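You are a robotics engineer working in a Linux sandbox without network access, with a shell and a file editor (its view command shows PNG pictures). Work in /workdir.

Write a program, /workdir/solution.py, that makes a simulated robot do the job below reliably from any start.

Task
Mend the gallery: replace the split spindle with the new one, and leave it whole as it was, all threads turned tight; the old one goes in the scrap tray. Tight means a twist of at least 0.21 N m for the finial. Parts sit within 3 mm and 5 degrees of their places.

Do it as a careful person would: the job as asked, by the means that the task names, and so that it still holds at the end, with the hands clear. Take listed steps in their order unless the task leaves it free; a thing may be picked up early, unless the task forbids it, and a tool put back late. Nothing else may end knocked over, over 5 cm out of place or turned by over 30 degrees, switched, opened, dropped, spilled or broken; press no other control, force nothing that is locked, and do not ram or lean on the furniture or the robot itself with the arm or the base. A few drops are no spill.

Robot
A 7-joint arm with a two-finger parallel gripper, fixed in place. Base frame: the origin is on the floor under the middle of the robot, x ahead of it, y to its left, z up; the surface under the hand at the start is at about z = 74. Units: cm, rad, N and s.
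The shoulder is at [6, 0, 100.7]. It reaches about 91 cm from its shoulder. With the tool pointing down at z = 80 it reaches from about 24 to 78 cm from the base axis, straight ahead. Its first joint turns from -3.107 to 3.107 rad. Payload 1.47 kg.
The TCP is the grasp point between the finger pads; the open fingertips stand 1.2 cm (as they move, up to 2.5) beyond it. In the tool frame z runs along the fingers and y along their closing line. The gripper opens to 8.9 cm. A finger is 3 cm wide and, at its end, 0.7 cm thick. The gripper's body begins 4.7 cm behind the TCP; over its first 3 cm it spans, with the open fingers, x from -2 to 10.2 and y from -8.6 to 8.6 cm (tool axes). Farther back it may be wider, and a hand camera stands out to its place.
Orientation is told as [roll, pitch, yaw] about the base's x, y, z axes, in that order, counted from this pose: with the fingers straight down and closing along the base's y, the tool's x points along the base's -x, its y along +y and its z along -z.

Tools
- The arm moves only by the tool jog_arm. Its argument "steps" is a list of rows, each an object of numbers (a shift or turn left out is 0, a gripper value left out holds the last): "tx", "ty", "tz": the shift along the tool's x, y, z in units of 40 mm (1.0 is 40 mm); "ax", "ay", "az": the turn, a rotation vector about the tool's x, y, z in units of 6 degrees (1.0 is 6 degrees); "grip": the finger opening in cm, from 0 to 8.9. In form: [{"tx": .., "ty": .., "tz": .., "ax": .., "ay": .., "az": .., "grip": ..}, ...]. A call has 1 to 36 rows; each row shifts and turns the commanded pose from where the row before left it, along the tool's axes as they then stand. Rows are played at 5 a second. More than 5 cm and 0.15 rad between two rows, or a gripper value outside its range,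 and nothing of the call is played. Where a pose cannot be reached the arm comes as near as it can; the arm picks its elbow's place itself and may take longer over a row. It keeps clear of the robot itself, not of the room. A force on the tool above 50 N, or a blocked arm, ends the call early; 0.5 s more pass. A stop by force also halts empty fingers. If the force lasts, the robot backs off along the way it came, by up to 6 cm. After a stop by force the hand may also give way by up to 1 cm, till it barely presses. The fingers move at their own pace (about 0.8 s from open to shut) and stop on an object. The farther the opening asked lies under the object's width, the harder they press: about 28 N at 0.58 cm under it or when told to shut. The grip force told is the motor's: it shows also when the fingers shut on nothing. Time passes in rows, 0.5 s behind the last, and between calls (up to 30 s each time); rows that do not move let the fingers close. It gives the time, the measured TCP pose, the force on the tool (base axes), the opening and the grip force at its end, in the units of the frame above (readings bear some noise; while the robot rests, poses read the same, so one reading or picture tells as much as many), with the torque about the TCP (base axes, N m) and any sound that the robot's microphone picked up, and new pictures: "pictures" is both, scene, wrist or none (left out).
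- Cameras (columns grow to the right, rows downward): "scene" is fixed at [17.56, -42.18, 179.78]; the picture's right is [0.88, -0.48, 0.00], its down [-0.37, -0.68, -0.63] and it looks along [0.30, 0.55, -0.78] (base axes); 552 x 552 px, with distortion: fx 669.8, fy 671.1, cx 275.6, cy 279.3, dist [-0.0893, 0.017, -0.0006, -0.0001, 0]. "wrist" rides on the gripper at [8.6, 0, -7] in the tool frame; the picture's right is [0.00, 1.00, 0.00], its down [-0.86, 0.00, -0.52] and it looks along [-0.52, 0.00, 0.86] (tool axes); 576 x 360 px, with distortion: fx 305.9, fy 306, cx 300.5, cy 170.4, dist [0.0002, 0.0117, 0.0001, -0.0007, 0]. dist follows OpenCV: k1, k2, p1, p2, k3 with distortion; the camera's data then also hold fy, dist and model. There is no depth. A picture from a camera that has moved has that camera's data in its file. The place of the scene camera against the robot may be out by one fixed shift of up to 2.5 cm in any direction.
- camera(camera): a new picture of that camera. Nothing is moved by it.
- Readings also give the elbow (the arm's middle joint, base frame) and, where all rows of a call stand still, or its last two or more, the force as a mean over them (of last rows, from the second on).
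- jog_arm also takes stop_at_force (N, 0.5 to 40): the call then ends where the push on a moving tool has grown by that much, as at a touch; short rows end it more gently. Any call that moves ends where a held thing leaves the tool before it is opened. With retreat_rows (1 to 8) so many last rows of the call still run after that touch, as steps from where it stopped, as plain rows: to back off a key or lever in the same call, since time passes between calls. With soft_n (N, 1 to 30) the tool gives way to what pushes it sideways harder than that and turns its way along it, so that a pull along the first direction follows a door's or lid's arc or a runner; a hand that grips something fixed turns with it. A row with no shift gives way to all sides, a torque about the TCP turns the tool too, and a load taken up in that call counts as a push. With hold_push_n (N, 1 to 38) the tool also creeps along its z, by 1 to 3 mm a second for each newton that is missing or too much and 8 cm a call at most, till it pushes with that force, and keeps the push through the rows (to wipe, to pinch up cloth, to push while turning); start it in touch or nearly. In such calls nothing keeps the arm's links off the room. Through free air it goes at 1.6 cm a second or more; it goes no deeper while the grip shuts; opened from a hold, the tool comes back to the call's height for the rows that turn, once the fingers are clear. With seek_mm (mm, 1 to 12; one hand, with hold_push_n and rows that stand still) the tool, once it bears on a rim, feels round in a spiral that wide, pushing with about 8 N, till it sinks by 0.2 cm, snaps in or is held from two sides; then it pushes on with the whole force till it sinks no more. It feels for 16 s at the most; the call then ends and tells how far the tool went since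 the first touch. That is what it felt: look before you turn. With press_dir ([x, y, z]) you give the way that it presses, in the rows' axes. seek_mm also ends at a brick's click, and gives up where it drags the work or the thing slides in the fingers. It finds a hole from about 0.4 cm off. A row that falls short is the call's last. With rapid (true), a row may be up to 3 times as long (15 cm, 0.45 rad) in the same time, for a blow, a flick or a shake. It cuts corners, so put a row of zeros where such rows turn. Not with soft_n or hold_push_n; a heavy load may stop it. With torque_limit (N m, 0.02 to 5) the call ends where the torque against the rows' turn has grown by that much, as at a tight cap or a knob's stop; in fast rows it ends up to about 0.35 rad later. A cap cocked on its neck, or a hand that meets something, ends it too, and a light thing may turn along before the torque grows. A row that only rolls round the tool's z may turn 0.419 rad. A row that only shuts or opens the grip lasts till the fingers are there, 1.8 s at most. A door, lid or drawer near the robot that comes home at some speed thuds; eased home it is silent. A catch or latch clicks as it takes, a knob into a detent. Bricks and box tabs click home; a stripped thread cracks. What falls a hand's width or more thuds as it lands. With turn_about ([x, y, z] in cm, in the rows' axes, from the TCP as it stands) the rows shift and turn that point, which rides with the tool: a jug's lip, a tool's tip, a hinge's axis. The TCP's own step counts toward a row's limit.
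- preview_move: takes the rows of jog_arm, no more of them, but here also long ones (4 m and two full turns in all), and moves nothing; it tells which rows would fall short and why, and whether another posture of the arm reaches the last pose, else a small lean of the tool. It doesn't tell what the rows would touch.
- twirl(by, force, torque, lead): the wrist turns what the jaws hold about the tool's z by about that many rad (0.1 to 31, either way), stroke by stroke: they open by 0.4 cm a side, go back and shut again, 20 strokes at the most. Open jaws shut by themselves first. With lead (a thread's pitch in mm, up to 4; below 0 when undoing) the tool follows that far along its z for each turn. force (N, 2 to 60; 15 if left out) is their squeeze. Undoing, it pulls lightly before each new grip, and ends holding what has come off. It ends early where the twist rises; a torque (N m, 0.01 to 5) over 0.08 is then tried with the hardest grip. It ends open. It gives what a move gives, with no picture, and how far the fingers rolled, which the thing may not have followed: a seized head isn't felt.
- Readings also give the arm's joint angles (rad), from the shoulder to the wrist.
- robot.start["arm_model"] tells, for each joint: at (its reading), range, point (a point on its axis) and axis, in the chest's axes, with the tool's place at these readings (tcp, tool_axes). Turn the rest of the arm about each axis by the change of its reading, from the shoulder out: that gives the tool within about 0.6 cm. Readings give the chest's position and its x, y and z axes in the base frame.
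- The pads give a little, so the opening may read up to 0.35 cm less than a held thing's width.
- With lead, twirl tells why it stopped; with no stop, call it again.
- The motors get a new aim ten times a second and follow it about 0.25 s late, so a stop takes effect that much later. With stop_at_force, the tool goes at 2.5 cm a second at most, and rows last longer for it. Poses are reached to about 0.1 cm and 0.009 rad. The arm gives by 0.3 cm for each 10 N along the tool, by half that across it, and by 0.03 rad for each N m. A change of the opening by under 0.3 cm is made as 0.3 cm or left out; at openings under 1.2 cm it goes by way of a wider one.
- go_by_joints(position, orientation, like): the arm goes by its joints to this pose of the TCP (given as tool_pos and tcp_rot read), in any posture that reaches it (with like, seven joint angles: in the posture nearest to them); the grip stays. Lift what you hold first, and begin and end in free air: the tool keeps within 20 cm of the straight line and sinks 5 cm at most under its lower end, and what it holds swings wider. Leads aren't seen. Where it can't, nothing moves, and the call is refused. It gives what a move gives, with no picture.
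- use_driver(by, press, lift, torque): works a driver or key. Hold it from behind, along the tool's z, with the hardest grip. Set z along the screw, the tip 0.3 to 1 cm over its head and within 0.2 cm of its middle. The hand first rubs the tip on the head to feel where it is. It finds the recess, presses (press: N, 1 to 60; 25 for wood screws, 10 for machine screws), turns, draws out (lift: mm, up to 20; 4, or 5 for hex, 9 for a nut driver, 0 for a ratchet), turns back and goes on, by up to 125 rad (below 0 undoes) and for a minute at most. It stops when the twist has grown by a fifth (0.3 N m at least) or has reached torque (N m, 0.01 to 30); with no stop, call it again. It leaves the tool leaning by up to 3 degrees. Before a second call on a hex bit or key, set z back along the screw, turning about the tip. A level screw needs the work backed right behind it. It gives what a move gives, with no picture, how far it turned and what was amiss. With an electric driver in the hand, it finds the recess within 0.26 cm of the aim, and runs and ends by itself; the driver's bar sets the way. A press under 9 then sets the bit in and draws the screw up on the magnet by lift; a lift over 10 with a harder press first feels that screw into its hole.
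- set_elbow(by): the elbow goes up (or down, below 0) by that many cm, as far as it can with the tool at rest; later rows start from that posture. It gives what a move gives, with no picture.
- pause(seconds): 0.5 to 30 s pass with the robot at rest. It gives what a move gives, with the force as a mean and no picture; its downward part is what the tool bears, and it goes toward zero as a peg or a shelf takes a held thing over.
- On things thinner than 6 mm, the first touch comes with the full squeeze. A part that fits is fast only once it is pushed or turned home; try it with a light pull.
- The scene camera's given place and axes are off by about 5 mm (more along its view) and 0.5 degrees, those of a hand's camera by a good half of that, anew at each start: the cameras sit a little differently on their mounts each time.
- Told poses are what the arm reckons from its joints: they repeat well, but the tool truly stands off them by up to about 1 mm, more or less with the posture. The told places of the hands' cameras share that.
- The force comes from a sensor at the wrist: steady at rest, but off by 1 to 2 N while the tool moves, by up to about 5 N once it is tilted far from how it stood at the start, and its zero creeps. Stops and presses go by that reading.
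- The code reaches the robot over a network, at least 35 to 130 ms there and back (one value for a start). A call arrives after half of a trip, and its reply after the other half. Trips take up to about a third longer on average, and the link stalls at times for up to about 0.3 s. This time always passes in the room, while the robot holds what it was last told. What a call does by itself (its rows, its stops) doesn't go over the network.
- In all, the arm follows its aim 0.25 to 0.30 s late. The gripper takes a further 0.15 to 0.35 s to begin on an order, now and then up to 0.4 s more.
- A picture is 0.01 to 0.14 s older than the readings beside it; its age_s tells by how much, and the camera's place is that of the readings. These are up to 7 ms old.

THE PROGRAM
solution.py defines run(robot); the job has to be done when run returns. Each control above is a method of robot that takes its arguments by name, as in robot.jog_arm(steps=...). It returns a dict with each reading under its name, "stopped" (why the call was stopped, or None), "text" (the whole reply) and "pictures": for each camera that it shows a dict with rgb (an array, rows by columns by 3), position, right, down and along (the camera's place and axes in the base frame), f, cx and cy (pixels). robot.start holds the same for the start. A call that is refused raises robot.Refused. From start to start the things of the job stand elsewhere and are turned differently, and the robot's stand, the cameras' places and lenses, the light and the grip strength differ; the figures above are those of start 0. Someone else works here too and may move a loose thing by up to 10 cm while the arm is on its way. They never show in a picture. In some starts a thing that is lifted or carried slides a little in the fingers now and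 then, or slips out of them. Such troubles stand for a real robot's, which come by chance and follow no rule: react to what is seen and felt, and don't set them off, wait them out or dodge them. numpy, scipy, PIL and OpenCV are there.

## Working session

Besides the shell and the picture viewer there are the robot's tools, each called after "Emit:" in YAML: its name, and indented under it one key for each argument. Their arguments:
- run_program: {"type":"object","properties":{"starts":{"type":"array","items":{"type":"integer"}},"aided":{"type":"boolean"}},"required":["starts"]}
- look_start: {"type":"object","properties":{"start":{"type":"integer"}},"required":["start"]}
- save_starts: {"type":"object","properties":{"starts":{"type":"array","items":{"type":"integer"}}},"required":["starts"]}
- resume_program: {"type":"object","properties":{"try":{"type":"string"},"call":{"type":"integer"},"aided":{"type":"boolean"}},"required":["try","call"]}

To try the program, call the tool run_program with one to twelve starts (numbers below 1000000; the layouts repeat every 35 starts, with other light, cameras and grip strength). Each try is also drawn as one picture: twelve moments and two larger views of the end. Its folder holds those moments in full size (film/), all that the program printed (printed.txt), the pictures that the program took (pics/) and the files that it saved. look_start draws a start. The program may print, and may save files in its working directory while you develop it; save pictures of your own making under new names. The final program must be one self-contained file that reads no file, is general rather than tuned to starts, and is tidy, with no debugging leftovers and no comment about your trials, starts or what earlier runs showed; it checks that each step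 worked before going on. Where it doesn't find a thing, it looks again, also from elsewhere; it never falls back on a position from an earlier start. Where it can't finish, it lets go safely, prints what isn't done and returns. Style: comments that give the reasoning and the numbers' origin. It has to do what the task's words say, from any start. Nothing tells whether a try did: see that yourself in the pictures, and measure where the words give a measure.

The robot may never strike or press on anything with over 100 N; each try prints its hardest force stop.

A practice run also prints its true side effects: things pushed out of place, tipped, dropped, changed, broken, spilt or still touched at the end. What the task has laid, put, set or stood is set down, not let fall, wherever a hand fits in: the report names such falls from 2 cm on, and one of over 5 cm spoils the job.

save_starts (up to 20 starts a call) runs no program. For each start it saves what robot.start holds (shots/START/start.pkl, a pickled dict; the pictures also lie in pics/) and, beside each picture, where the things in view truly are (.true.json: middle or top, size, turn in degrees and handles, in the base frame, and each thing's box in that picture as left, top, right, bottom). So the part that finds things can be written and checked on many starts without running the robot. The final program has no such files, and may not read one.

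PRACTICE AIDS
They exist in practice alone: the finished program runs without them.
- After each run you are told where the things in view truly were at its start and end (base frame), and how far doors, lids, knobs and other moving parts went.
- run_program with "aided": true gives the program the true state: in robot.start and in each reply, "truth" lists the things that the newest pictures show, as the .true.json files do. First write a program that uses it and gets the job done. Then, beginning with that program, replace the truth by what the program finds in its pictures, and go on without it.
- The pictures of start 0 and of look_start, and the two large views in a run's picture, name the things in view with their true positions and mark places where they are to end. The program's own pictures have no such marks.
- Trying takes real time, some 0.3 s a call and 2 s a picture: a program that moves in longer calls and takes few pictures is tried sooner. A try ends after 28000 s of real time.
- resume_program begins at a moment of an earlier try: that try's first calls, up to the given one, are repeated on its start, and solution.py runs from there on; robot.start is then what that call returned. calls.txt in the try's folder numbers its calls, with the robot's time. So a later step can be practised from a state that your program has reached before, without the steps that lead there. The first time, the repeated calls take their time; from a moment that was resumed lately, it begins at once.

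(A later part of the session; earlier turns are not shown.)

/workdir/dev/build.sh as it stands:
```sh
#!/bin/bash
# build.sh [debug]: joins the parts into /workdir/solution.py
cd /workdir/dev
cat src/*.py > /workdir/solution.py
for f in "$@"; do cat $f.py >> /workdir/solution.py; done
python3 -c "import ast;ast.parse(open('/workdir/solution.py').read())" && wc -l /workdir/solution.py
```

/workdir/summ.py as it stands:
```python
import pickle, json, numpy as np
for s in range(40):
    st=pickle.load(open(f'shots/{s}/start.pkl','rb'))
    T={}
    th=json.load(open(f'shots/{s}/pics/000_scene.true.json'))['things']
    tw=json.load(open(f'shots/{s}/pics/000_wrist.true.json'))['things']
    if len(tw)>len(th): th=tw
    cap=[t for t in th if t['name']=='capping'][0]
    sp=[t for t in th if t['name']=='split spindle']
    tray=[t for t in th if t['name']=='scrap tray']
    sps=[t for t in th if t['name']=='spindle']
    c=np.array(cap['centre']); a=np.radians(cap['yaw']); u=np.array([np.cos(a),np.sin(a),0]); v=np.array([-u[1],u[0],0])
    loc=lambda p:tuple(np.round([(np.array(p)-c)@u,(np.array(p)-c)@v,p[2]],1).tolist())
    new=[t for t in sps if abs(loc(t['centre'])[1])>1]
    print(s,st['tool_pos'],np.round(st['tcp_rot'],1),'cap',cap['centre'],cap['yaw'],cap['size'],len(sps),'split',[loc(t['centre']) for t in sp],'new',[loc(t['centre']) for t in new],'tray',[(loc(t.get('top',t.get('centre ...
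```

```bash
cd /workdir/dev; cat src/f_job.py
```

```text
# ---------------------------------------------------------------- the job

OVER_PLANK = 2.65     # TCP over a plank's underside: the fingertips end 0.2 above that
TIGHT = 0.21          # N m, as the task asks
SWINGS = np.array([0, 0.4, -0.4, 0.8, -0.8, 1.2, -1.2, 1.6, -1.6, 2.1, -2.1, 2.5, -2.5])   # azimuths to try

# Offsets (along the hand's azimuth, across it) at which to try a socket, the likeliest first. One try
# covers 0.2 by 0.4 cm, and a spindle can tip in the fingers only along the azimuth.
AROUND = sorted([(0.15 * i, 0) for i in range(-7, 8)] + [(0.15 * i, y) for i in range(-2, 3) for y in (-0.3, 0.3)],
                key=lambda offset: abs(offset[0]) + 2 * abs(offset[1]))


def finial_grasp(foot, azimuth, lean):
    """The deeper the grip, the more twist it passes on; the fingertips keep 0.3 over the finial's foot."""
    return hand_at(foot + BALL * UP, azimuth, lean, TIPS + 1.5 * np.tan(lean) - (BALL - 0.3) / np.cos(lean))


class Thread:
    """The hand at work on a finial, with a count of the turns that the finial stands off its seat.
    Beyond the reach of an upright hand, a leaning one swings round the stud in shorter strokes."""

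    def __init__(self, worker, finial, turns):
        self.worker, self.arm, self.seat, self.turns = worker, worker.arm, worker.bench.seat(finial), turns
        self.middle = self.arm.outward(self.seat.p)
        for lean, half in ((0, 2.5), (20, 1.1), (24, 1.05), (28, 1.0), (32, 0.8), (36, 0.6)):
            self.lean, self.least, self.most = rad(lean), self.middle - half, self.middle + half
            if all(self.arm.reaches(self.hand(azimuth, 0) + rise * UP)
                   for azimuth in (self.least, self.middle, self.most) for rise in (0, 3.5)):
                return
        raise Stuck("a finial is out of the arm's reach")

    @property
    def azimuth(self):
        return self.middle + wrap(hand_angles(self.arm.aim)[0] - self.middle)

    def hand(self, azimuth, turns=None):
        rise = PITCH * np.clip(self.turns if turns is None else turns, 0, THREAD_TURNS)
        return finial_grasp(self.seat.p + rise * UP, azimuth, self.lean)

    def swing(self, end, step=None, **options):
        """Swing the hand to this azimuth, along the thread if it grips; False if it was stopped."""
        start, step = self.azimuth, step or (0.13 if self.lean else 0.4)   # just under the limits for a row
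        rate = (self.arm.opening == 0) / (2 * np.pi)
        azimuths = np.linspace(start, end, max(int(np.ceil(abs(end - start) / step)), 1) + 1)[1:]
        free = self.arm.follow([self.hand(a, self.turns + rate * (a - start)) for a in azimuths], **options)
        self.turns += rate * (self.azimuth - start)
        return free

    def open_to(self, azimuth):
        self.arm.grip(FINIAL_WIDTH + 1)
        self.swing(azimuth)

    def shut(self):
        self.arm.grip(0)
        self.worker.check_grip()

    def tighten(self):
        """Turn till the pads slip, which they do at about 0.3 N m, and give the twist then measured. It
        swells and falls as they ride over the finial's twelve facets; the finial has borne the peak."""
        turns = self.turns
        for shift in (0.17, 0.34):   # a third of a facet each, for a fresh bite
            self.open_to(self.most - shift)
            self.shut()
            self.swing(self.most - 1.0, 0.1)
        self.open_to(self.most)
        zero = np.mean([self.arm.rest()[1][2] for _ in range(3)])
        self.shut()
        twists = [0, 0]   # the second highest counts, so that no single reading decides
        while sorted(twists)[-2] < 0.28 and self.azimuth > self.most - 1.1:   # two facets
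            self.swing(self.azimuth - 0.025)
            twists.append(self.arm.reading["moment"][2] - zero)
        self.turns = turns - 0.4
        return sorted(twists)[-2]


class Job(Worker):
    """The steps. Each one can be begun again from whatever state a Mishap has left."""

    # -- finding the gallery

    @property
    def across(self):
        """The azimuth across the gallery, away from the robot."""
        return self.bench.gallery.yaw + np.pi / 2

    @property
    def along(self):
        """The azimuth along the gallery, the way that is nearer to outward."""
        gallery = self.bench.gallery
        return gallery.yaw + np.pi * (gallery.R[:, 0] @ heading(self.arm.outward(gallery.p)) < 0)

    def first_views(self):
        """The start's pictures, then views from high up all round."""
        yield from (View(self.robot.start["pictures"][camera], np.zeros(6)) for camera in ("wrist", "scene"))
        for azimuth in (0, 0.6, -0.6, 1.2, -1.2):
            self.arm.move(hand_at(self.arm.shoulder * [1, 1, 0] + 48 * heading(azimuth) + 114 * UP,
                                  azimuth, LOOK_DOWN))
            yield self.picture()

    def gallery_guesses(self, view, centre, radius):
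        capping = Rest((34.8, 4.0, FINIAL_SEAT), np.pi)
        for _, pose in likely_places(view, DARK_WOOD, capping, centre, radius, count=2):
            away = pose.R[:, 1] @ heading(self.arm.outward(pose.p)) > 0
            yield pose if away else pose @ Pose(R=turn(UP * np.pi))

    def find_gallery(self):
        """A part of the gallery fits anywhere along it, so only a look aimed right at it counts."""
        bench, pieces = self.bench, self.bench.assembly()
        for first in self.first_views():
            for guess in self.gallery_guesses(first, np.array([30.0, 0, 74.0]), 90):   # the table is at about 74
                for _ in range(3):
                    view = self.look_at(guess @ (0, -5, 0), 44, guess.yaw + np.pi / 2)
                    poses = [fit([(view, pieces)], pose, ANY_HEIGHT, WOOD, reach=1.5)
                             for pose in self.gallery_guesses(view, guess.p, 35)]
                    scores = [view.agreement(pieces, pose, WOOD) or 0 for pose in poses]
                    if max(scores, default=0) < 0.5:
                        break
                    aimed, guess = guess, poses[int(np.argmax(scores))]
                    if distance(aimed.p, guess.p) < 6 and distance(aimed.R, guess.R) < 0.2:
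                        bench.set_gallery(guess)
                        bench.chart(view)
                        return view
        raise Stuck("the gallery is not to be seen")

    def survey(self):
        """Measure the gallery from several sides. The same fit finds how the wrist camera really sits
        on the hand, as its error turns with the hand while the gallery stays put."""
        bench = self.bench
        self.mount[:] = 0
        self.rise()
        self.arm.unwind()
        views = [self.find_gallery()]
        for place, span, swing, lean in (((24, -4, 0), 38, 0, 31), ((-22, -2, 0), 38, 0, 38), ((0, -1, 9), 24, 0, 31),
                                         ((6, 0, 9), 24, 90, 0), ((-6, 0, 9), 24, -90, 0)):
            views.append(self.look_at(bench.gallery @ place, span, self.across + rad(swing), rad(lean)))
        sights = [(view, bench.assembly()) for view in views]
        bench.set_gallery(fit(sights, bench.gallery, ANY_HEIGHT, WOOD, calibrate=True))
        if np.median([view.agreement(pieces, bench.gallery, WOOD) or 0 for view, pieces in sights]) < 0.75:
            raise Mishap("the gallery does not look as expected")
        # Pictures from above give the height to some 0.5 cm only, so it is felt on the capping.
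        touch = hand_at(bench.gallery @ (0, 0, FINIAL_SEAT), self.along, beyond=TIPS)
        self.go(touch + 2 * UP, 0)
        height = self.sink(touch, 2, past=1.2)
        felt = self.arm.reading["stopped"]
        self.arm.move(touch + 2 * UP)
        if not felt or height > 1.2:
            raise Mishap("the gallery is not where it was seen")
        bench.set_gallery(fit(sights, bench.gallery + height * UP, ON_TABLE, WOOD, calibrate=True))
        for thing in (bench.tray, bench.block):
            if not any([self.spot(view, thing, bench.gallery.p, 55) for view in views[:3]]):
                self.find(thing)

    # -- taking parts off

    def parking_places(self, thing):
        """Places on bare table in front of the gallery, the best first, that leave room for parts to come."""
        bench, booked = self.bench, []
        # Wished place and margin. The planks lie in two lanes with finger room between them; what
        # could roll keeps well away from the table's edge.
        wishes = {bench.rail: ((6, -10.5, 0), (1.5, 3)), bench.capping: ((6, -18, 0), (1.5, 3)),
                  bench.finials[0]: ((29, -11, 0), (4, 5.5)), bench.finials[1]: ((-17, -11, 0), (4, 5.5))}
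        wishes.setdefault(thing, ((-20, -12, 0), (6, 6)))
        for other, (wish, margin) in wishes.items():
            if other is thing or other in bench.fitted:
                places = bench.free_places(other, margin, booked)
                off_wish = np.linalg.norm((bench.gallery.inv() @ places - wish) * [1, 1.5, 1], axis=1)
                # Within 60 cm of the shoulder's axis the hand can take a thing at any lean.
                too_far = np.maximum(np.linalg.norm((places - self.arm.shoulder)[:, :2], axis=1) - 60, 0)
                places = places[np.argsort(off_wish + (1 if other in bench.planks else 4) * too_far)]
                if other is thing:
                    return places[:200]
                booked += [(other, Pose(place, bench.gallery.R)) for place in places[:1]]

    def park(self):
        """Set the held thing down: upright if it can stand and the hand can do that, else on its side
        and across the line from the robot, where the hand can lean in over either end."""
        thing, outward = self.held, self.arm.outward
        places = self.parking_places(thing)
        if thing in self.bench.planks:
            hands = (self.hand_for(place, self.along) for place in places)
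        else:
            hands = (hand for place in places for hand in self.hands_to_lay(place, outward(place) + rad([90, -90])))
        if thing in self.bench.finials:
            hands = itertools.chain((self.hand_for(place, azimuth)
                                     for place in places for azimuth in outward(place) + SWINGS), hands)
        hand = next((hand for hand in hands if self.fits([hand + 0.1 * UP, self.over(hand)], thing.width + 2)), None)
        if hand is None:
            raise Mishap(f"there is no room to put the {thing.name} down")
        self.go(self.over(hand))
        self.set_down(hand)

    def unscrew(self, finial):
        """Ends with the finial in the fingers, clear of its stud."""
        thread = Thread(self, finial, 0.0)
        self.take(finial, lambda: [thread.hand(thread.least)])
        while thread.turns < 2 * THREAD_TURNS:
            thread.swing(thread.most)
            if thread.turns > THREAD_TURNS + 0.2 and self.lift(1.8, force=5):
                return
            thread.open_to(thread.least)
            thread.shut()
        self.let_go()
        raise Stuck("a finial does not come off its stud")

    def pick_up_plank(self, plank):
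        """A plank balances only when held by its middle. Where the hand has no room there, as close
        to the gallery, the plank is first drawn clear by an end."""
        def middles():
            azimuths = sorted(plank.pose.yaw + rad([0, 180]), key=lambda azimuth: abs(wrap(azimuth - self.along)))
            return [hand_at(plank.pose.p + OVER_PLANK * UP, azimuth) for azimuth in azimuths]

        def ends():
            for x in (15.8, -15.8, 13, -13, 10, -10):
                yield from self.grasps_lying(plank.pose @ (x, 0, PLANK / 2), x * plank.pose.R[:, 0],
                                             (5, 30, 46, 58, -5, -30))

        self.take(plank, middles if plank in self.bench.fitted else lambda: itertools.chain(middles(), ends()))
        if np.linalg.norm(self.hold.p) > 6:
            self.drag(middles())
            raise Mishap(f"the {plank.name} lay too close to something")
        self.lift(STUD_TOP + 0.8 - self.bench.seats[plank].p[2] if plank in self.bench.fitted else 1.5)

    def remove(self, thing):
        if thing in self.bench.fitted:
            (self.pick_up_plank if thing in self.bench.planks else self.unscrew)(thing)
            self.park()
        else:
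            self.find(thing)

    # -- spindles

    def pick_out_split(self):
        """The split spindle is the weathered, grey one."""
        bench = self.bench
        view = self.look_at(bench.gallery @ (0, -1, 5), 26, self.across, rad(15))
        axis = [[(0, 0, z) for z in np.linspace(3, 7, 12)]]
        greys = [view.at(view.mask(GREY), spindle.pose @ axis).mean() for spindle in bench.spindles]
        if max(greys) < 0.4:
            raise Mishap("no spindle looks split")
        split = bench.split = bench.spindles[int(np.argmax(greys))]
        split.name, split.colour, split.width, split.rests = "split spindle", GREY, 1.56, bench.spare.rests
        bench.seats[bench.spare] = bench.seats[split]

    def pick_up_spindle(self, spindle, leans, leans_lying):
        def grasps():
            collar = spindle.pose @ (0, 0, COLLAR)
            if not spindle.upright:
                return self.grasps_lying(collar, spindle.pose.R[:, 2], leans_lying)
            azimuths = self.arm.outward(collar) + SWINGS[:5] if spindle.holder else [self.across]
            return (hand_at(collar, azimuth, rad(lean)) for lean in leans for azimuth in azimuths)

        self.take(spindle, grasps)
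        self.lift(2.6)   # its foot stands 1.6 deep

    def scrapped(self):
        """Find the tray, and tell whether the split spindle lies in it. That covers some 9 cm2."""
        view = self.find(self.bench.tray)
        x, y = np.mgrid[-5:5:0.25, -7:7:0.25]
        grey = view.at(view.mask(GREY), self.bench.tray.pose @ np.dstack([x, y, np.full(x.shape, 1.2)]))
        return not self.held and grey.sum() * 0.25 ** 2 > 3

    def scrap(self):
        bench, tray = self.bench, self.bench.tray
        if not bench.split:
            self.pick_out_split()
        if not self.scrapped() or bench.split in bench.fitted:
            if not self.held:   # taken leaning back, it can be laid nearly flat
                self.pick_up_spindle(bench.split, (-14, -7, 0, 10, 20), (5, -5, 30, -30, 46))
            hands = self.hands_to_lay(tray.pose @ (0, 0, TRAY_FLOOR), tray.pose.yaw + rad([90, -90, 0, 180]))
            hand = next((hand for hand in hands
                         if self.fits([hand + 0.4 * UP, self.over(hand)], 3.2, bench.split)), None)
            if hand is None:
                raise Mishap("the hand cannot get into the scrap tray")
            self.go(self.over(hand))
            if not self.stays(tray):
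                raise Mishap("the scrap tray is not where it was")
            self.set_down(hand)
            if not self.scrapped():
                raise Mishap("the split spindle does not lie in the scrap tray")
        bench.split.pose = None

    def sound(self, rim, force):
        """The pose at which the held thing meets the rim of its seat, put right for a slide in the
        fingers: the height is felt 0.8 cm to the side, where it cannot go in. That also levels a plank."""
        aside = rim + 0.8 * rim.R[:, 1]
        self.go(self.over(aside, 2.5))
        slid = self.sink(aside, force, past=1.5)
        felt = self.arm.reading["stopped"]
        self.arm.move(aside + (slid + 0.4 if felt else 3) * UP, step=0.5)
        if not felt:
            raise Mishap(f"the {self.held.name} does not meet its seat")
        return rim + slid * UP

    def work_in(self, rim, path, force, depth):
        """From over the rim follow the path, given as shifts from it. If the held thing has then entered,
        it has been drawn to its true place and goes straight down. Gives its height over the seat."""
        self.arm.settle(rim + 0.4 * UP)
        self.arm.follow([rim + shift for shift in path], stop_at_force=force)
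        self.check_grip()
        x, y, z = self.arm.pose.p - rim.p
        return self.sink(rim + (x, y, -depth), 6) if z < path[-1][2] / 2 else depth + z

    def fit_spare(self):
        """The socket takes the spindle only from 0.1 cm off, so it comes down swaying from side to side.
        Swaying along the azimuth as well would tip it in the fingers."""
        arm, spare, depth = self.arm, self.bench.spare, BASE_TOP - SPINDLE_SEAT
        self.pick_up_spindle(spare, range(0, 60, 3), (-38, -32, 5, -5))
        hands = (self.hand_for(self.bench.seat(spare).p, azimuth) for azimuth in self.across + SWINGS[:7] / 2)
        hand = next((hand for hand in hands if self.fits([hand, hand + 3 * UP], 3.2, spare)), None)
        if hand is None:
            raise Mishap("the new spindle has to be gripped another way")
        rim, azimuth = self.sound(hand + depth * UP, 3), hand_angles(hand)[0]
        sway = [0.17 * np.sin(angle) * rim.R[:, 1] + (0.05 - 0.025 * angle) * UP
                for angle in rad(np.arange(1, 33) * 45)] + [-0.7 * UP]
        for x, y in AROUND:
            place = rim + x * heading(azimuth) + y * rim.R[:, 1]
            height = self.work_in(place, sway, 7, depth)
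            if height < depth - 0.5:
                self.let_go()
                if height > 0.2:   # it was askew in the fingers; now it stands, and can be taken straight
                    raise Mishap("the new spindle jams in its socket")
                return
            arm.move(place + 0.4 * UP, step=0.5)
        self.lift(2.5)
        raise Mishap("the new spindle does not go into its socket")

    # -- putting parts on

    def put_on(self, plank):
        """The holes take the studs only from 0.1 cm off, so the plank is stirred in small circles as it
        comes down on them. That finds both from 0.3 cm off, before one end can sink alone."""
        arm, bench = self.arm, self.bench
        depth = STUD_TOP - bench.seats[plank].p[2]
        circles = [0.17 * heading(angle) - 0.02 * angle * UP for angle in rad(np.arange(1, 31) * 36)] + [-0.6 * UP]
        self.pick_up_plank(plank)
        for offset in (0, 0.4, -0.4):
            rim = self.sound(self.hand_for(bench.seat(plank) @ (offset, 0, depth), self.along), 6)
            if self.work_in(rim, circles, 14, depth) < 0.3:
                return self.let_go()
            self.lift(rim.p[2] + 2.5 - arm.aim.p[2])
        raise Mishap(f"the {plank.name} does not go onto the studs")

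    def screw_on(self, finial):
        arm, thread = self.arm, Thread(self, finial, THREAD_TURNS)
        depth = STUD_TOP - FINIAL_SEAT - THREAD_TURNS * PITCH   # how far it slips on before the thread begins

        def grasps():
            if not finial.upright:
                return self.grasps_lying(finial.pose @ (0, 0, BALL), finial.pose.R[:, 2], (52, 46, -35, -28, 5, -5))
            return (finial_grasp(finial.pose.p, azimuth, lean) for lean in (thread.lean, *rad([0, 20, 35, 50]))
                    for azimuth in arm.outward(finial.pose.p) + SWINGS)

        if finial in self.bench.fitted:   # only from the thread's start can the turns be counted
            self.unscrew(finial)
        else:
            self.take(finial, grasps)
            self.lift(1.5)
        if abs(self.held_lean() - thread.lean) > 0.1:
            raise Mishap("the finial has to be gripped another way")
        for offset in (0, 0.6, -0.6):   # the seek finds the stud from 0.4 cm off
            top = thread.seat.p + (STUD_TOP - FINIAL_SEAT) * UP + offset * heading(thread.most)
            rim = self.sound(self.hand_for(top, thread.most), 3)
            arm.settle(rim + 0.4 * UP)
            if self.sink(rim + -depth * UP, 3) > depth / 2:
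                arm.seek()
            if arm.pose.p[2] < rim.p[2] - depth / 2:
                break
            self.lift(rim.p[2] + 2.5 - arm.aim.p[2])
        else:
            raise Mishap("the finial does not go onto its stud")
        while thread.turns > -3:
            thread.open_to(thread.most)   # the first time, that lets it stand straight on the stud
            thread.shut()
            free = thread.swing(thread.least, torque_limit=0.15)
            if thread.turns < (-0.05 if free else 0.3) and thread.tighten() > TIGHT + 0.02:   # the reading's noise
                return self.let_go()
        self.let_go()
        raise Mishap("the finial does not get tight")

    def inspect(self):
        """A last look from the front, which also leaves the hand well clear."""
        bench = self.bench
        view = self.look_at(bench.gallery @ (0, 0, 6), 32, self.across, rad(55))
        if (view.agreement(CAPPING, bench.capping.pose, WOOD, bench.known(bench.capping)) or 0) < 0.7:
            raise Mishap("the capping is not seen in its place")
        # The tray or the block may stand behind a finial, so its colour tells; that holds on two thirds of it.
        for finial in bench.finials:
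            top = view.cover([finial]) & ~view.cover([bench.capping])
            if (view.mask(DARK_WOOD) & top).sum() <= top.sum() / 3:
                raise Mishap("a finial is not seen in its place")

    # -- the whole

    def attempt(self, step, *things):
        """Do a step; after a Mishap put down what is held, look again and begin the step anew."""
        for count in range(7):
            try:
                if self.held and (self.held is not self.bench.split or count > 3):
                    self.park()
                if count > 1 and not self.held:
                    self.review()
                return step(*things)
            except (Mishap, self.robot.Refused) as mishap:
                reason = str(mishap)
                print(f"Mishap: {reason}.")
        raise Stuck(reason)

    def withdraw(self):
        """Put down what is held, for want of a better place right below, and rise."""
        with contextlib.suppress(Mishap, self.robot.Refused):
            if self.held:
                self.park()
        with contextlib.suppress(Mishap, self.robot.Refused):
            if self.held:
                self.sink(Pose(self.bench.on_table(self.arm.aim.p), self.arm.aim.R), 3)
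                self.let_go()
        self.rise()

    def do(self):
        bench = self.bench
        steps = [("find the gallery", self.survey),
                 *[(f"take off the {name}", self.remove, thing) for name, thing in (
                     ("first finial", bench.finials[0]), ("second finial", bench.finials[1]),
                     ("capping", bench.capping), ("top rail", bench.rail))],
                 ("put the split spindle in the scrap tray", self.scrap),
                 ("fit the new spindle", self.fit_spare),
                 ("put on the top rail", self.put_on, bench.rail),
                 ("put on the capping", self.put_on, bench.capping),
                 ("screw on the first finial", self.screw_on, bench.finials[0]),
                 ("screw on the second finial", self.screw_on, bench.finials[1]),
                 ("see the gallery whole", self.inspect)]
        for index, (name, step, *things) in enumerate(steps):
            try:
                self.attempt(step, *things)
            except Stuck as reason:
                self.withdraw()
                # A split spindle that is out but not in the tray is no reason to leave the gallery in pieces.
                goes_on = step == self.scrap and bench.split and bench.split not in bench.fitted
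                undone = [name] if goes_on else [later[0] for later in steps[index:]]
                print(f"Not done, as {reason}: {'; '.join(undone)}.")
                if not goes_on:
                    return


def run(robot):
    Job(robot).do()
```

Emit:
resume_program:
  try: "032_start110009"
  call: 199
  aided: true

```text
start 110009: the program ran to its end; ended at 452 s after 45 calls; force stops 0; side effects: none; picture: runs/033_start110009/film.png
truly, at the start (base frame, cm): spindle middle [53.0, 36.0, 78.5], turned -90.0 degrees; spindle middle [53.0, 31.0, 78.5], turned -90.0 degrees; spindle middle [53.0, 26.0, 78.5], turned -90.0 degrees; spindle middle [46.8, 54.2, 78.7], turned -55.0 degrees; spindle middle [53.0, 16.0, 78.5], turned -90.0 degrees; top rail middle [53.0, 26.0, 82.0], turned -90.0 degrees; capping middle [53.0, 26.0, 83.2], turned -90.0 degrees; finial middle [53.0, 41.0, 85.7], turned -90.0 degrees; finial middle [53.0, 11.0, 85.7], turned -90.0 degrees; split spindle middle [53.0, 21.0, 78.5], turned -90.0 degrees; scrap tray top [57.0, -4.0, 74.4], turned -90.0 degrees; scrap tray middle [57.0, -4.0, 75.7], turned -90.0 degrees
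truly, at the end (base frame, cm): spindle middle [53.0, 36.0, 78.5], turned -90.0 degrees; spindle middle [53.0, 31.0, 78.5], turned -90.0 degrees; spindle middle [53.0, 26.0, 78.5], turned -90.0 degrees; spindle middle [53.0, 21.0, 78.5], turned -107.0 degrees; spindle middle [53.0, 16.0, 78.5], turned -90.0 degrees; top rail middle [46.4, 22.9, 74.6], turned -91.0 degrees; capping middle [35.0, 20.0, 74.6], turned -90.0 degrees; finial middle [41.0, 43.0, 75.9], turned -91.0 degrees; finial middle [42.0, -3.0, 75.9], turned -119.0 degrees; split spindle middle [55.4, -4.1, 75.3], turned -90.0 degrees; scrap tray middle [57.0, -4.0, 75.7], turned -90.0 degrees; spindle block middle [46.8, 54.2, 75.2], turned -50.0 degrees; leaflet middle [83.7, 29.2, 87.3], turned -97.0 degrees
[([47.5, 23.0, 74.6], -90.0, 0)]
6 0 3 [47.51 23.06 77.31] [-0.6 -0.5  0.4] [ 0.8 -0.4  2.5] [ 0.7 -0.9  3.1] [([46.4, 22.9, 74.6], -91.0, 0)]
6 0 8 [46.36 22.93 77.3 ] [-1.1  0.1  0.9] [-0.6 -0.6  0.3] [-0.7 -0.4  0.1] [([46.4, 22.9, 74.6], -91.0, 0)]
6 20 4 [45.68 22.85 77.7 ] [-0.5 -0.6  0.1] [-0.6 -0.4 -0.1] [-0.3 -0.5  0.1] [([46.4, 22.9, 74.6], -91.0, 0)]
0 20 8 [45.56 22.89 77.97] [-0.4 -0.3  0. ] [-0.4 -0.8  0.2] [-0.4 -0.8  0.4] [([46.4, 22.9, 74.6], -91.0, 0)]
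```

```bash
cd /workdir/dev; ./build.sh; cp -r src src_034; grep -n "truth\|open(\|pickle" /workdir/solution.py; cat summ.py
```

```text
1371 /workdir/solution.py
import sys,re,glob,os
for d in sorted(glob.glob(f'/workdir/runs/{sys.argv[1]}_start*'),key=lambda s:int(s.split('start')[1])):
    L=open(d+'/log.txt').read().split('\n'); out=[]; step=''; base=None; last=''; sub=''
    for l in L:
        w=l.split(); m=[float(x) for x in re.findall(r'-?\d+\.?\d*',l)]
        if l.startswith('> ') and w[1] in('remove','scrap','fit_spare','put_on','screw_on'): step=w[1]
        if l.startswith('> ') and w[1] not in ('sink','spot'): sub=w[1]
        if l.startswith('  #'): last=l
        if l.startswith('SOUND'): out.append(f'{step[:3]}:s{m[0]:.2f}')
        if l.startswith('WORKIN'): out.append(f'{m[0]:.2f}')
        if l.startswith('UNWIND'): out.append('U' if 'None' in l else 'U!held')
        if l.startswith('SEEK'): out.append(f'seek{"" if "True" in l else "FAIL"}({m[0]:.1f},{m[1]:.1f},{m[2]:.1f})')
        if l.startswith('TWIST'): out.append(f'T{m[0]:.2f}@{m[1]:.2f}' + (f'/{m[2]:.0f}>{m[3]:.0f}' if len(m)>3 else ''))
        if l.startswith('GRIPPED'): base=None
        if l.startswith('HAND'):
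            v=m[2:]
            if base is not None and (max(abs(a-b) for a,b in zip(v[:3],base[:3]))>0.4 or abs(v[3]-v[4]-base[3]+base[4])>2.5) and (max(map(abs,v[:3]))>0.35 or abs(v[3]-v[4])>2.5) and sub != 'let_go': out.append(f'\n    [HAND {step}/{sub} #{m[0]:.0f} {w[3]} {v[0]:.2f} {v[1]:.2f} {v[2]:.2f} tilt {v[3]:.0f}/{v[4]:.0f}]')
            base=v
        if l.startswith('SPOT') and 'err [' in l and max(abs(m[3]),abs(m[4]))>0.8: out.append('\n    '+l[:130])
        if l.startswith(('MISHAP','MOVED','TEXT','FAILED','DROP','DRAG')): out.append('\n    '+l[:150])
    print(d.split('_')[-1],' '.join(out))
```

Emit:
run_program:
  starts: [50,51,52,53,54,55,56,57,58,59,60,61]

```text
start 50: the program ran to its end; ended at 774 s after 417 calls; force stops 0; side effects: none; picture: runs/034_start50/film.png
truly, at the start (base frame, cm): spindle middle [48.0, 41.0, 78.5], turned -90.0 degrees; spindle middle [48.0, 36.0, 78.5], turned -90.0 degrees; spindle middle [48.0, 31.0, 78.5], turned -90.0 degrees; spindle middle [46.9, 60.2, 78.7], turned -75.0 degrees; spindle middle [48.0, 21.0, 78.5], turned -90.0 degrees; top rail middle [48.0, 31.0, 82.0], turned -90.0 degrees; capping middle [48.0, 31.0, 83.2], turned -90.0 degrees; finial middle [48.0, 46.0, 85.7], turned -90.0 degrees; finial middle [48.0, 16.0, 85.7], turned -90.0 degrees; split spindle middle [48.0, 26.0, 78.5], turned -90.0 degrees; scrap tray top [52.0, 1.0, 74.4], turned -90.0 degrees; scrap tray middle [52.0, 1.0, 75.7], turned -90.0 degrees
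truly, at the end (base frame, cm): spindle middle [48.0, 41.0, 78.5], turned -90.0 degrees; spindle middle [48.0, 36.0, 78.5], turned -90.0 degrees; spindle middle [48.0, 31.0, 78.5], turned -90.0 degrees; spindle middle [48.0, 26.0, 78.5], turned -131.0 degrees; spindle middle [48.0, 21.0, 78.5], turned -90.0 degrees; top rail middle [48.1, 31.1, 82.0], turned -90.0 degrees; capping middle [48.0, 30.9, 83.2], turned -90.0 degrees; finial middle [48.0, 46.0, 85.7], turned 25.0 degrees; finial middle [48.0, 16.0, 85.7], turned 27.0 degrees; split spindle middle [50.2, 0.9, 75.3], turned -90.0 degrees; scrap tray top [52.0, 1.0, 74.4], turned -90.0 degrees; spindle block middle [46.9, 60.2, 75.2], turned -70.0 degrees; scrap tray middle [52.0, 1.0, 75.7], turned -90.0 degrees

start 51: the program ran to its end; ended at 802 s after 420 calls; force stops 0; side effects: none; picture: runs/034_start51/film.png
truly, at the start (base frame, cm): spindle middle [48.0, 41.0, 78.5], turned -90.0 degrees; spindle middle [48.0, 36.0, 78.5], turned -90.0 degrees; spindle middle [48.0, 31.0, 78.5], turned -90.0 degrees; spindle middle [52.9, 56.7, 78.7], turned -94.0 degrees; spindle middle [48.0, 21.0, 78.5], turned -90.0 degrees; capping middle [48.0, 31.0, 83.2], turned -90.0 degrees; finial middle [48.0, 46.0, 85.7], turned -90.0 degrees; finial middle [48.0, 16.0, 85.7], turned -90.0 degrees; split spindle middle [48.0, 26.0, 78.5], turned -90.0 degrees; scrap tray top [52.0, 1.0, 74.4], turned -90.0 degrees; scrap tray middle [52.0, 1.0, 75.7], turned -90.0 degrees
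truly, at the end (base frame, cm): spindle middle [48.0, 41.0, 78.5], turned -92.0 degrees; spindle middle [48.0, 36.0, 78.5], turned -90.0 degrees; spindle middle [48.0, 31.0, 78.5], turned -90.0 degrees; spindle middle [48.0, 26.0, 78.5], turned -153.0 degrees; spindle middle [48.0, 21.0, 78.5], turned -91.0 degrees; capping middle [48.0, 31.0, 83.2], turned -90.0 degrees; finial middle [48.0, 46.0, 85.7], turned 25.0 degrees; finial middle [48.0, 16.0, 85.7], turned 24.0 degrees; split spindle middle [50.4, 1.0, 75.3], turned -90.0 degrees; scrap tray top [52.0, 1.0, 74.4], turned -90.0 degrees; spindle block middle [52.9, 56.7, 75.2], turned -89.0 degrees; scrap tray middle [52.0, 1.0, 75.7], turned -90.0 degrees; leaflet middle [75.6, 25.0, 87.3], turned -98.0 degrees

start 52: the program ran to its end; ended at 797 s after 429 calls; force stops 0; side effects: none; picture: runs/034_start52/film.png
truly, at the start (base frame, cm): spindle middle [48.0, 31.0, 78.5], turned -90.0 degrees; spindle middle [48.0, 26.0, 78.5], turned -90.0 degrees; spindle middle [48.0, 21.0, 78.5], turned -90.0 degrees; spindle middle [39.8, 51.4, 78.7], turned -108.0 degrees; spindle middle [48.0, 11.0, 78.5], turned -90.0 degrees; top rail middle [48.0, 21.0, 82.0], turned -90.0 degrees; capping middle [48.0, 21.0, 83.2], turned -90.0 degrees; finial middle [48.0, 36.0, 85.7], turned -90.0 degrees; finial middle [48.0, 6.0, 85.7], turned -90.0 degrees; split spindle middle [48.0, 16.0, 78.5], turned -90.0 degrees; scrap tray top [52.0, -9.0, 74.4], turned -90.0 degrees; scrap tray middle [52.0, -9.0, 75.7], turned -90.0 degrees
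truly, at the end (base frame, cm): spindle middle [48.0, 31.0, 78.5], turned -90.0 degrees; spindle middle [48.0, 26.0, 78.5], turned -90.0 degrees; spindle middle [48.0, 21.0, 78.5], turned -90.0 degrees; spindle middle [48.0, 16.0, 78.5], turned -164.0 degrees; spindle middle [48.0, 11.0, 78.5], turned -90.0 degrees; top rail middle [48.1, 21.0, 82.0], turned -90.0 degrees; capping middle [48.0, 21.0, 83.2], turned -90.0 degrees; finial middle [48.0, 36.0, 85.7], turned 49.0 degrees; finial middle [48.0, 6.0, 85.7], turned 36.0 degrees; split spindle middle [50.5, -9.0, 75.3], turned -90.0 degrees; scrap tray top [52.0, -9.0, 74.4], turned -90.0 degrees; spindle block middle [39.8, 51.4, 75.2], turned -103.0 degrees; scrap tray middle [52.0, -9.0, 75.7], turned -90.0 degrees; leaflet middle [78.8, 29.6, 87.3], turned -107.0 degrees

start 53: the program ran to its end; ended at 1018 s after 591 calls; force stops 1, the hardest at 65 N; side effects: none; picture: runs/034_start53/film.png
truly, at the start (base frame, cm): spindle middle [58.0, 41.0, 78.5], turned -90.0 degrees; spindle middle [58.0, 36.0, 78.5], turned -90.0 degrees; spindle middle [58.0, 31.0, 78.5], turned -90.0 degrees; spindle middle [66.8, 53.2, 78.7], turned -68.0 degrees; spindle middle [58.0, 21.0, 78.5], turned -90.0 degrees; top rail middle [58.0, 31.0, 82.0], turned -90.0 degrees; capping middle [58.0, 31.0, 83.2], turned -90.0 degrees; finial middle [58.0, 46.0, 85.7], turned -90.0 degrees; finial middle [58.0, 16.0, 85.7], turned -90.0 degrees; split spindle middle [58.0, 26.0, 78.5], turned -90.0 degrees; scrap tray top [62.0, 1.0, 74.4], turned -90.0 degrees
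truly, at the end (base frame, cm): spindle middle [58.0, 41.0, 78.5], turned -90.0 degrees; spindle middle [58.0, 36.0, 78.5], turned -90.0 degrees; spindle middle [58.0, 31.0, 78.5], turned -90.0 degrees; spindle middle [58.0, 26.0, 78.5], turned -110.0 degrees; spindle middle [58.0, 21.0, 78.5], turned -90.0 degrees; capping middle [58.0, 31.0, 83.2], turned -90.0 degrees; finial middle [42.0, 48.0, 75.9], turned -90.0 degrees; finial middle [58.0, 16.0, 86.3], turned 162.0 degrees; split spindle middle [60.4, 0.9, 75.3], turned -90.0 degrees; scrap tray top [62.1, 1.0, 74.4], turned -90.0 degrees; spindle block middle [66.8, 53.2, 75.2], turned -63.0 degrees
Mishap: row 1 steps farther than a row can; nothing moved.
Mishap: the hand met something on its way.
Mishap: the finial has slipped out of the fingers.
Mishap: the finial is not to be seen on the table.
Mishap: the finial is not to be seen on the table.
Mishap: the finial is not to be seen on the table.
Mishap: the finial is not to be seen on the table.
Not done, as the finial is not to be seen on the table: screw on the first finial; screw on the second finial; see the gallery whole.

start 54: the program ran to its end; ended at 781 s after 424 calls; force stops 0; side effects: none; picture: runs/034_start54/film.png
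truly, at the start (base frame, cm): spindle middle [58.0, 31.0, 78.5], turned -90.0 degrees; spindle middle [58.0, 26.0, 78.5], turned -90.0 degrees; spindle middle [58.0, 21.0, 78.5], turned -90.0 degrees; spindle middle [63.5, 49.4, 78.7], turned -113.0 degrees; spindle middle [58.0, 11.0, 78.5], turned -90.0 degrees; top rail middle [58.0, 21.0, 82.0], turned -90.0 degrees; capping middle [58.0, 21.0, 83.2], turned -90.0 degrees; finial middle [58.0, 36.0, 85.7], turned -90.0 degrees; finial middle [58.0, 6.0, 85.7], turned -90.0 degrees; split spindle middle [58.0, 16.0, 78.5], turned -90.0 degrees; scrap tray top [62.0, -9.0, 74.4], turned -90.0 degrees; scrap tray middle [62.0, -9.0, 75.7], turned -90.0 degrees
truly, at the end (base frame, cm): spindle middle [58.0, 31.0, 78.5], turned -90.0 degrees; spindle middle [58.0, 26.0, 78.5], turned -90.0 degrees; spindle middle [58.0, 21.0, 78.5], turned -90.0 degrees; spindle middle [58.0, 16.0, 78.5], turned -154.0 degrees; spindle middle [58.0, 11.0, 78.5], turned -90.0 degrees; top rail middle [57.9, 20.9, 82.0], turned -90.0 degrees; capping middle [57.9, 20.9, 83.2], turned -90.0 degrees; finial middle [58.0, 36.0, 85.7], turned 28.0 degrees; finial middle [58.0, 6.0, 85.7], turned 31.0 degrees; split spindle middle [60.6, -9.0, 75.3], turned -90.0 degrees; scrap tray top [62.0, -9.0, 74.4], turned -90.0 degrees; spindle block middle [63.5, 49.4, 75.2], turned -108.0 degrees; scrap tray middle [62.0, -9.0, 75.7], turned -90.0 degrees; leaflet middle [87.5, 19.4, 87.3], turned -78.0 degrees

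start 55: the program ran to its end; ended at 801 s after 426 calls; force stops 0; side effects: none; picture: runs/034_start55/film.png
truly, at the start (base frame, cm): spindle middle [70.0, -19.1, 78.5], turned -135.0 degrees; spindle middle [66.5, -22.6, 78.5], turned -135.0 degrees; spindle middle [62.9, -26.2, 78.5], turned -135.0 degrees; spindle middle [87.1, -12.4, 78.7], turned -151.0 degrees; spindle middle [55.9, -33.2, 78.5], turned -135.0 degrees; top rail middle [62.9, -26.2, 82.0], turned -135.0 degrees; capping middle [62.9, -26.2, 83.2], turned -135.0 degrees; finial middle [73.5, -15.5, 85.7], turned -135.0 degrees; finial middle [52.3, -36.8, 85.7], turned -135.0 degrees; split spindle middle [59.4, -29.7, 78.5], turned -135.0 degrees; scrap tray top [44.6, -50.2, 74.4], turned -135.0 degrees
truly, at the end (base frame, cm): spindle middle [70.0, -19.1, 78.5], turned -135.0 degrees; spindle middle [66.5, -22.6, 78.5], turned -135.0 degrees; spindle middle [62.9, -26.2, 78.5], turned -135.0 degrees; spindle middle [59.4, -29.7, 78.5], turned 172.0 degrees; spindle middle [55.9, -33.2, 78.5], turned -135.0 degrees; top rail middle [62.9, -26.2, 82.0], turned -135.0 degrees; capping middle [62.9, -26.2, 83.2], turned -135.0 degrees; finial middle [73.5, -15.5, 85.7], turned 2.0 degrees; finial middle [52.3, -36.8, 85.7], turned 10.0 degrees; split spindle middle [43.2, -49.0, 75.3], turned -135.0 degrees; scrap tray top [44.6, -50.2, 74.4], turned -135.0 degrees; spindle block middle [87.1, -12.4, 75.2], turned -146.0 degrees; scrap tray middle [44.6, -50.2, 75.7], turned -135.0 degrees; leaflet middle [74.1, -52.5, 87.3], turned -140.0 degrees

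start 56: the program ran to its end; ended at 773 s after 405 calls; force stops 0; side effects: none; picture: runs/034_start56/film.png
truly, at the start (base frame, cm): spindle middle [53.0, 41.0, 78.5], turned -90.0 degrees; spindle middle [53.0, 36.0, 78.5], turned -90.0 degrees; spindle middle [53.0, 31.0, 78.5], turned -90.0 degrees; spindle middle [58.0, 55.9, 78.7], turned -92.0 degrees; spindle middle [53.0, 21.0, 78.5], turned -90.0 degrees; top rail middle [53.0, 31.0, 82.0], turned -90.0 degrees; capping middle [53.0, 31.0, 83.2], turned -90.0 degrees; finial middle [53.0, 46.0, 85.7], turned -90.0 degrees; finial middle [53.0, 16.0, 85.7], turned -90.0 degrees; split spindle middle [53.0, 26.0, 78.5], turned -90.0 degrees; scrap tray top [57.0, 1.0, 74.4], turned -90.0 degrees; scrap tray middle [57.0, 1.0, 75.7], turned -90.0 degrees
truly, at the end (base frame, cm): spindle middle [53.0, 41.0, 78.5], turned -90.0 degrees; spindle middle [53.0, 36.0, 78.5], turned -90.0 degrees; spindle middle [53.0, 31.0, 78.5], turned -90.0 degrees; spindle middle [53.0, 26.0, 78.5], turned -139.0 degrees; spindle middle [53.0, 21.0, 78.5], turned -90.0 degrees; top rail middle [53.1, 30.9, 82.0], turned -90.0 degrees; capping middle [53.1, 30.9, 83.2], turned -90.0 degrees; finial middle [53.0, 46.0, 85.7], turned 26.0 degrees; finial middle [53.0, 16.0, 85.7], turned 12.0 degrees; split spindle middle [55.7, 0.9, 75.3], turned -90.0 degrees; scrap tray top [57.1, 1.0, 74.4], turned -90.0 degrees; spindle block middle [58.0, 55.9, 75.2], turned -87.0 degrees; scrap tray middle [57.1, 1.0, 75.7], turned -90.0 degrees

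start 57: the program ran to its end; ended at 987 s after 491 calls; force stops 0; side effects: none; picture: runs/034_start57/film.png
truly, at the start (base frame, cm): spindle middle [73.5, -1.4, 78.5], turned -135.0 degrees; spindle middle [70.0, -4.9, 78.5], turned -135.0 degrees; spindle middle [66.5, -8.5, 78.5], turned -135.0 degrees; spindle middle [71.0, 11.1, 78.7], turned -150.0 degrees; spindle middle [59.4, -15.5, 78.5], turned -135.0 degrees; top rail middle [66.5, -8.5, 82.0], turned -135.0 degrees; capping middle [66.5, -8.5, 83.2], turned -135.0 degrees; finial middle [77.1, 2.1, 85.7], turned -135.0 degrees; finial middle [55.9, -19.1, 85.7], turned -135.0 degrees; split spindle middle [62.9, -12.0, 78.5], turned -135.0 degrees; scrap tray top [48.1, -32.5, 74.4], turned -135.0 degrees; scrap tray middle [48.1, -32.5, 75.7], turned -135.0 degrees
truly, at the end (base frame, cm): spindle middle [73.5, -1.4, 78.5], turned -135.0 degrees; spindle middle [70.0, -4.9, 78.5], turned -135.0 degrees; spindle middle [66.5, -8.5, 78.5], turned -135.0 degrees; spindle middle [62.9, -12.0, 78.5], turned 156.0 degrees; spindle middle [59.4, -15.5, 78.5], turned -135.0 degrees; top rail middle [66.5, -8.5, 82.0], turned -135.0 degrees; capping middle [66.5, -8.6, 83.2], turned -135.0 degrees; finial middle [77.1, 2.1, 85.7], turned -10.0 degrees; finial middle [55.9, -19.1, 85.7], turned 2.0 degrees; split spindle middle [46.9, -31.3, 75.3], turned -135.0 degrees; scrap tray top [48.1, -32.6, 74.4], turned -135.0 degrees; spindle block middle [71.0, 11.1, 75.2], turned -145.0 degrees; scrap tray middle [48.1, -32.6, 75.7], turned -135.0 degrees; leaflet middle [89.9, -26.3, 87.3], turned -122.0 degrees

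start 58: the program ran to its end; ended at 993 s after 502 calls; force stops 0; side effects: none; picture: runs/034_start58/film.png
truly, at the start (base frame, cm): spindle middle [63.0, 41.0, 78.5], turned -90.0 degrees; spindle middle [63.0, 36.0, 78.5], turned -90.0 degrees; spindle middle [63.0, 31.0, 78.5], turned -90.0 degrees; spindle middle [67.9, 58.8, 78.7], turned -105.0 degrees; spindle middle [63.0, 21.0, 78.5], turned -90.0 degrees; top rail middle [63.0, 31.0, 82.0], turned -90.0 degrees; capping middle [63.0, 31.0, 83.2], turned -90.0 degrees; finial middle [63.0, 46.0, 85.7], turned -90.0 degrees; finial middle [63.0, 16.0, 85.7], turned -90.0 degrees; split spindle middle [63.0, 26.0, 78.5], turned -90.0 degrees; scrap tray top [67.0, 1.0, 74.4], turned -90.0 degrees
truly, at the end (base frame, cm): spindle middle [63.0, 41.0, 78.5], turned -90.0 degrees; spindle middle [63.0, 36.0, 78.5], turned -90.0 degrees; spindle middle [63.0, 31.0, 78.5], turned -90.0 degrees; spindle middle [63.0, 26.0, 78.5], turned -148.0 degrees; spindle middle [63.0, 21.0, 78.5], turned -90.0 degrees; top rail middle [62.9, 30.9, 82.0], turned -90.0 degrees; capping middle [63.1, 30.9, 83.2], turned -90.0 degrees; finial middle [63.0, 46.0, 85.7], turned 7.0 degrees; finial middle [63.0, 16.0, 85.7], turned 18.0 degrees; split spindle middle [65.3, 1.1, 75.3], turned -90.0 degrees; scrap tray top [67.1, 1.0, 74.4], turned -90.0 degrees; spindle block middle [67.9, 58.8, 75.2], turned -100.0 degrees; scrap tray middle [67.1, 1.0, 75.7], turned -90.0 degrees

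start 59: the program ran to its end; ended at 1009 s after 501 calls; force stops 0; side effects: none; picture: runs/034_start59/film.png
truly, at the start (base frame, cm): spindle middle [63.0, 41.0, 78.5], turned -90.0 degrees; spindle middle [63.0, 36.0, 78.5], turned -90.0 degrees; spindle middle [63.0, 31.0, 78.5], turned -90.0 degrees; spindle middle [71.4, 49.5, 78.7], turned -125.0 degrees; spindle middle [63.0, 21.0, 78.5], turned -90.0 degrees; top rail middle [63.0, 31.0, 82.0], turned -90.0 degrees; capping middle [63.0, 31.0, 83.2], turned -90.0 degrees; finial middle [63.0, 46.0, 85.7], turned -90.0 degrees; finial middle [63.0, 16.0, 85.7], turned -90.0 degrees; split spindle middle [63.0, 26.0, 78.5], turned -90.0 degrees; scrap tray top [67.0, 1.0, 74.4], turned -90.0 degrees
truly, at the end (base frame, cm): spindle middle [63.0, 41.0, 78.5], turned -90.0 degrees; spindle middle [63.0, 36.0, 78.5], turned -90.0 degrees; spindle middle [63.0, 31.0, 78.5], turned -90.0 degrees; spindle middle [63.0, 26.0, 78.5], turned -162.0 degrees; spindle middle [63.0, 21.0, 78.5], turned -90.0 degrees; capping middle [63.0, 31.0, 83.2], turned -90.0 degrees; finial middle [63.0, 46.0, 85.7], turned 22.0 degrees; finial middle [63.0, 16.0, 85.7], turned 51.0 degrees; split spindle middle [65.2, 0.9, 75.3], turned -90.0 degrees; scrap tray top [67.0, 1.0, 74.4], turned -90.0 degrees; spindle block middle [71.4, 49.5, 75.2], turned -120.0 degrees; scrap tray middle [67.0, 1.0, 75.7], turned -90.0 degrees

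start 60: the program ran to its end; ended at 1026 s after 502 calls; force stops 0; side effects: none; picture: runs/034_start60/film.png
truly, at the start (base frame, cm): spindle middle [58.0, 46.0, 78.5], turned -90.0 degrees; spindle middle [58.0, 41.0, 78.5], turned -90.0 degrees; spindle middle [58.0, 36.0, 78.5], turned -90.0 degrees; spindle middle [43.9, 51.6, 78.7], turned -61.0 degrees; spindle middle [58.0, 26.0, 78.5], turned -90.0 degrees; top rail middle [58.0, 36.0, 82.0], turned -90.0 degrees; capping middle [58.0, 36.0, 83.2], turned -90.0 degrees; finial middle [58.0, 51.0, 85.7], turned -90.0 degrees; finial middle [58.0, 21.0, 85.7], turned -90.0 degrees; split spindle middle [58.0, 31.0, 78.5], turned -90.0 degrees; scrap tray top [62.0, 6.0, 74.4], turned -90.0 degrees; spindle block middle [43.9, 51.6, 75.2], turned -56.0 degrees
truly, at the end (base frame, cm): spindle middle [58.0, 46.0, 78.5], turned -90.0 degrees; spindle middle [58.0, 41.0, 78.5], turned -90.0 degrees; spindle middle [58.0, 36.0, 78.5], turned -90.0 degrees; spindle middle [58.0, 31.0, 78.5], turned -115.0 degrees; spindle middle [58.0, 26.0, 78.5], turned -90.0 degrees; top rail middle [57.9, 36.1, 82.0], turned -90.0 degrees; capping middle [58.1, 35.9, 83.2], turned -90.0 degrees; finial middle [58.0, 51.0, 85.7], turned 13.0 degrees; finial middle [58.0, 21.0, 85.7], turned 26.0 degrees; split spindle middle [60.3, 5.9, 75.3], turned -90.0 degrees; scrap tray top [62.1, 6.0, 74.4], turned -90.0 degrees; spindle block middle [43.8, 51.7, 75.2], turned -56.0 degrees; scrap tray middle [62.1, 6.0, 75.7], turned -90.0 degrees

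start 61: the program ran to its end; ended at 869 s after 479 calls; force stops 0; side effects: none; picture: runs/034_start61/film.png
truly, at the start (base frame, cm): spindle middle [48.0, 46.0, 78.5], turned -90.0 degrees; spindle middle [48.0, 41.0, 78.5], turned -90.0 degrees; spindle middle [48.0, 36.0, 78.5], turned -90.0 degrees; spindle middle [36.2, 52.1, 78.7], turned -68.0 degrees; spindle middle [48.0, 26.0, 78.5], turned -90.0 degrees; top rail middle [48.0, 36.0, 82.0], turned -90.0 degrees; capping middle [48.0, 36.0, 83.2], turned -90.0 degrees; finial middle [48.0, 51.0, 85.7], turned -90.0 degrees; finial middle [48.0, 21.0, 85.7], turned -90.0 degrees; split spindle middle [48.0, 31.0, 78.5], turned -90.0 degrees; scrap tray top [52.0, 6.0, 74.4], turned -90.0 degrees; spindle block middle [36.2, 52.1, 75.2], turned -63.0 degrees; scrap tray middle [52.0, 6.0, 75.7], turned -90.0 degrees
truly, at the end (base frame, cm): spindle middle [48.0, 46.0, 78.5], turned -90.0 degrees; spindle middle [48.0, 41.0, 78.5], turned -90.0 degrees; spindle middle [48.0, 36.0, 78.5], turned -90.0 degrees; spindle middle [48.0, 31.0, 78.5], turned -122.0 degrees; spindle middle [48.0, 26.0, 78.5], turned -90.0 degrees; top rail middle [48.1, 36.1, 82.0], turned -90.0 degrees; capping middle [48.1, 35.9, 83.2], turned -90.0 degrees; finial middle [48.0, 51.0, 85.7], turned 24.0 degrees; finial middle [48.0, 21.0, 85.7], turned 29.0 degrees; split spindle middle [51.0, 6.0, 75.3], turned -90.0 degrees; scrap tray top [52.0, 6.0, 74.4], turned -90.0 degrees; spindle block middle [36.2, 52.1, 75.2], turned -63.0 degrees; scrap tray middle [52.0, 6.0, 75.7], turned -90.0 degrees
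Mishap: the fingers met something over the top rail.
```

```bash
cd /workdir/runs/034_start53; ls; wc -l calls.txt; grep -n -i "refus\|stop" calls.txt | tail -30 | cut -c1-220
```

```text
calls.txt
film
film.png
pics
printed.txt
solution.py
590 calls.txt
```

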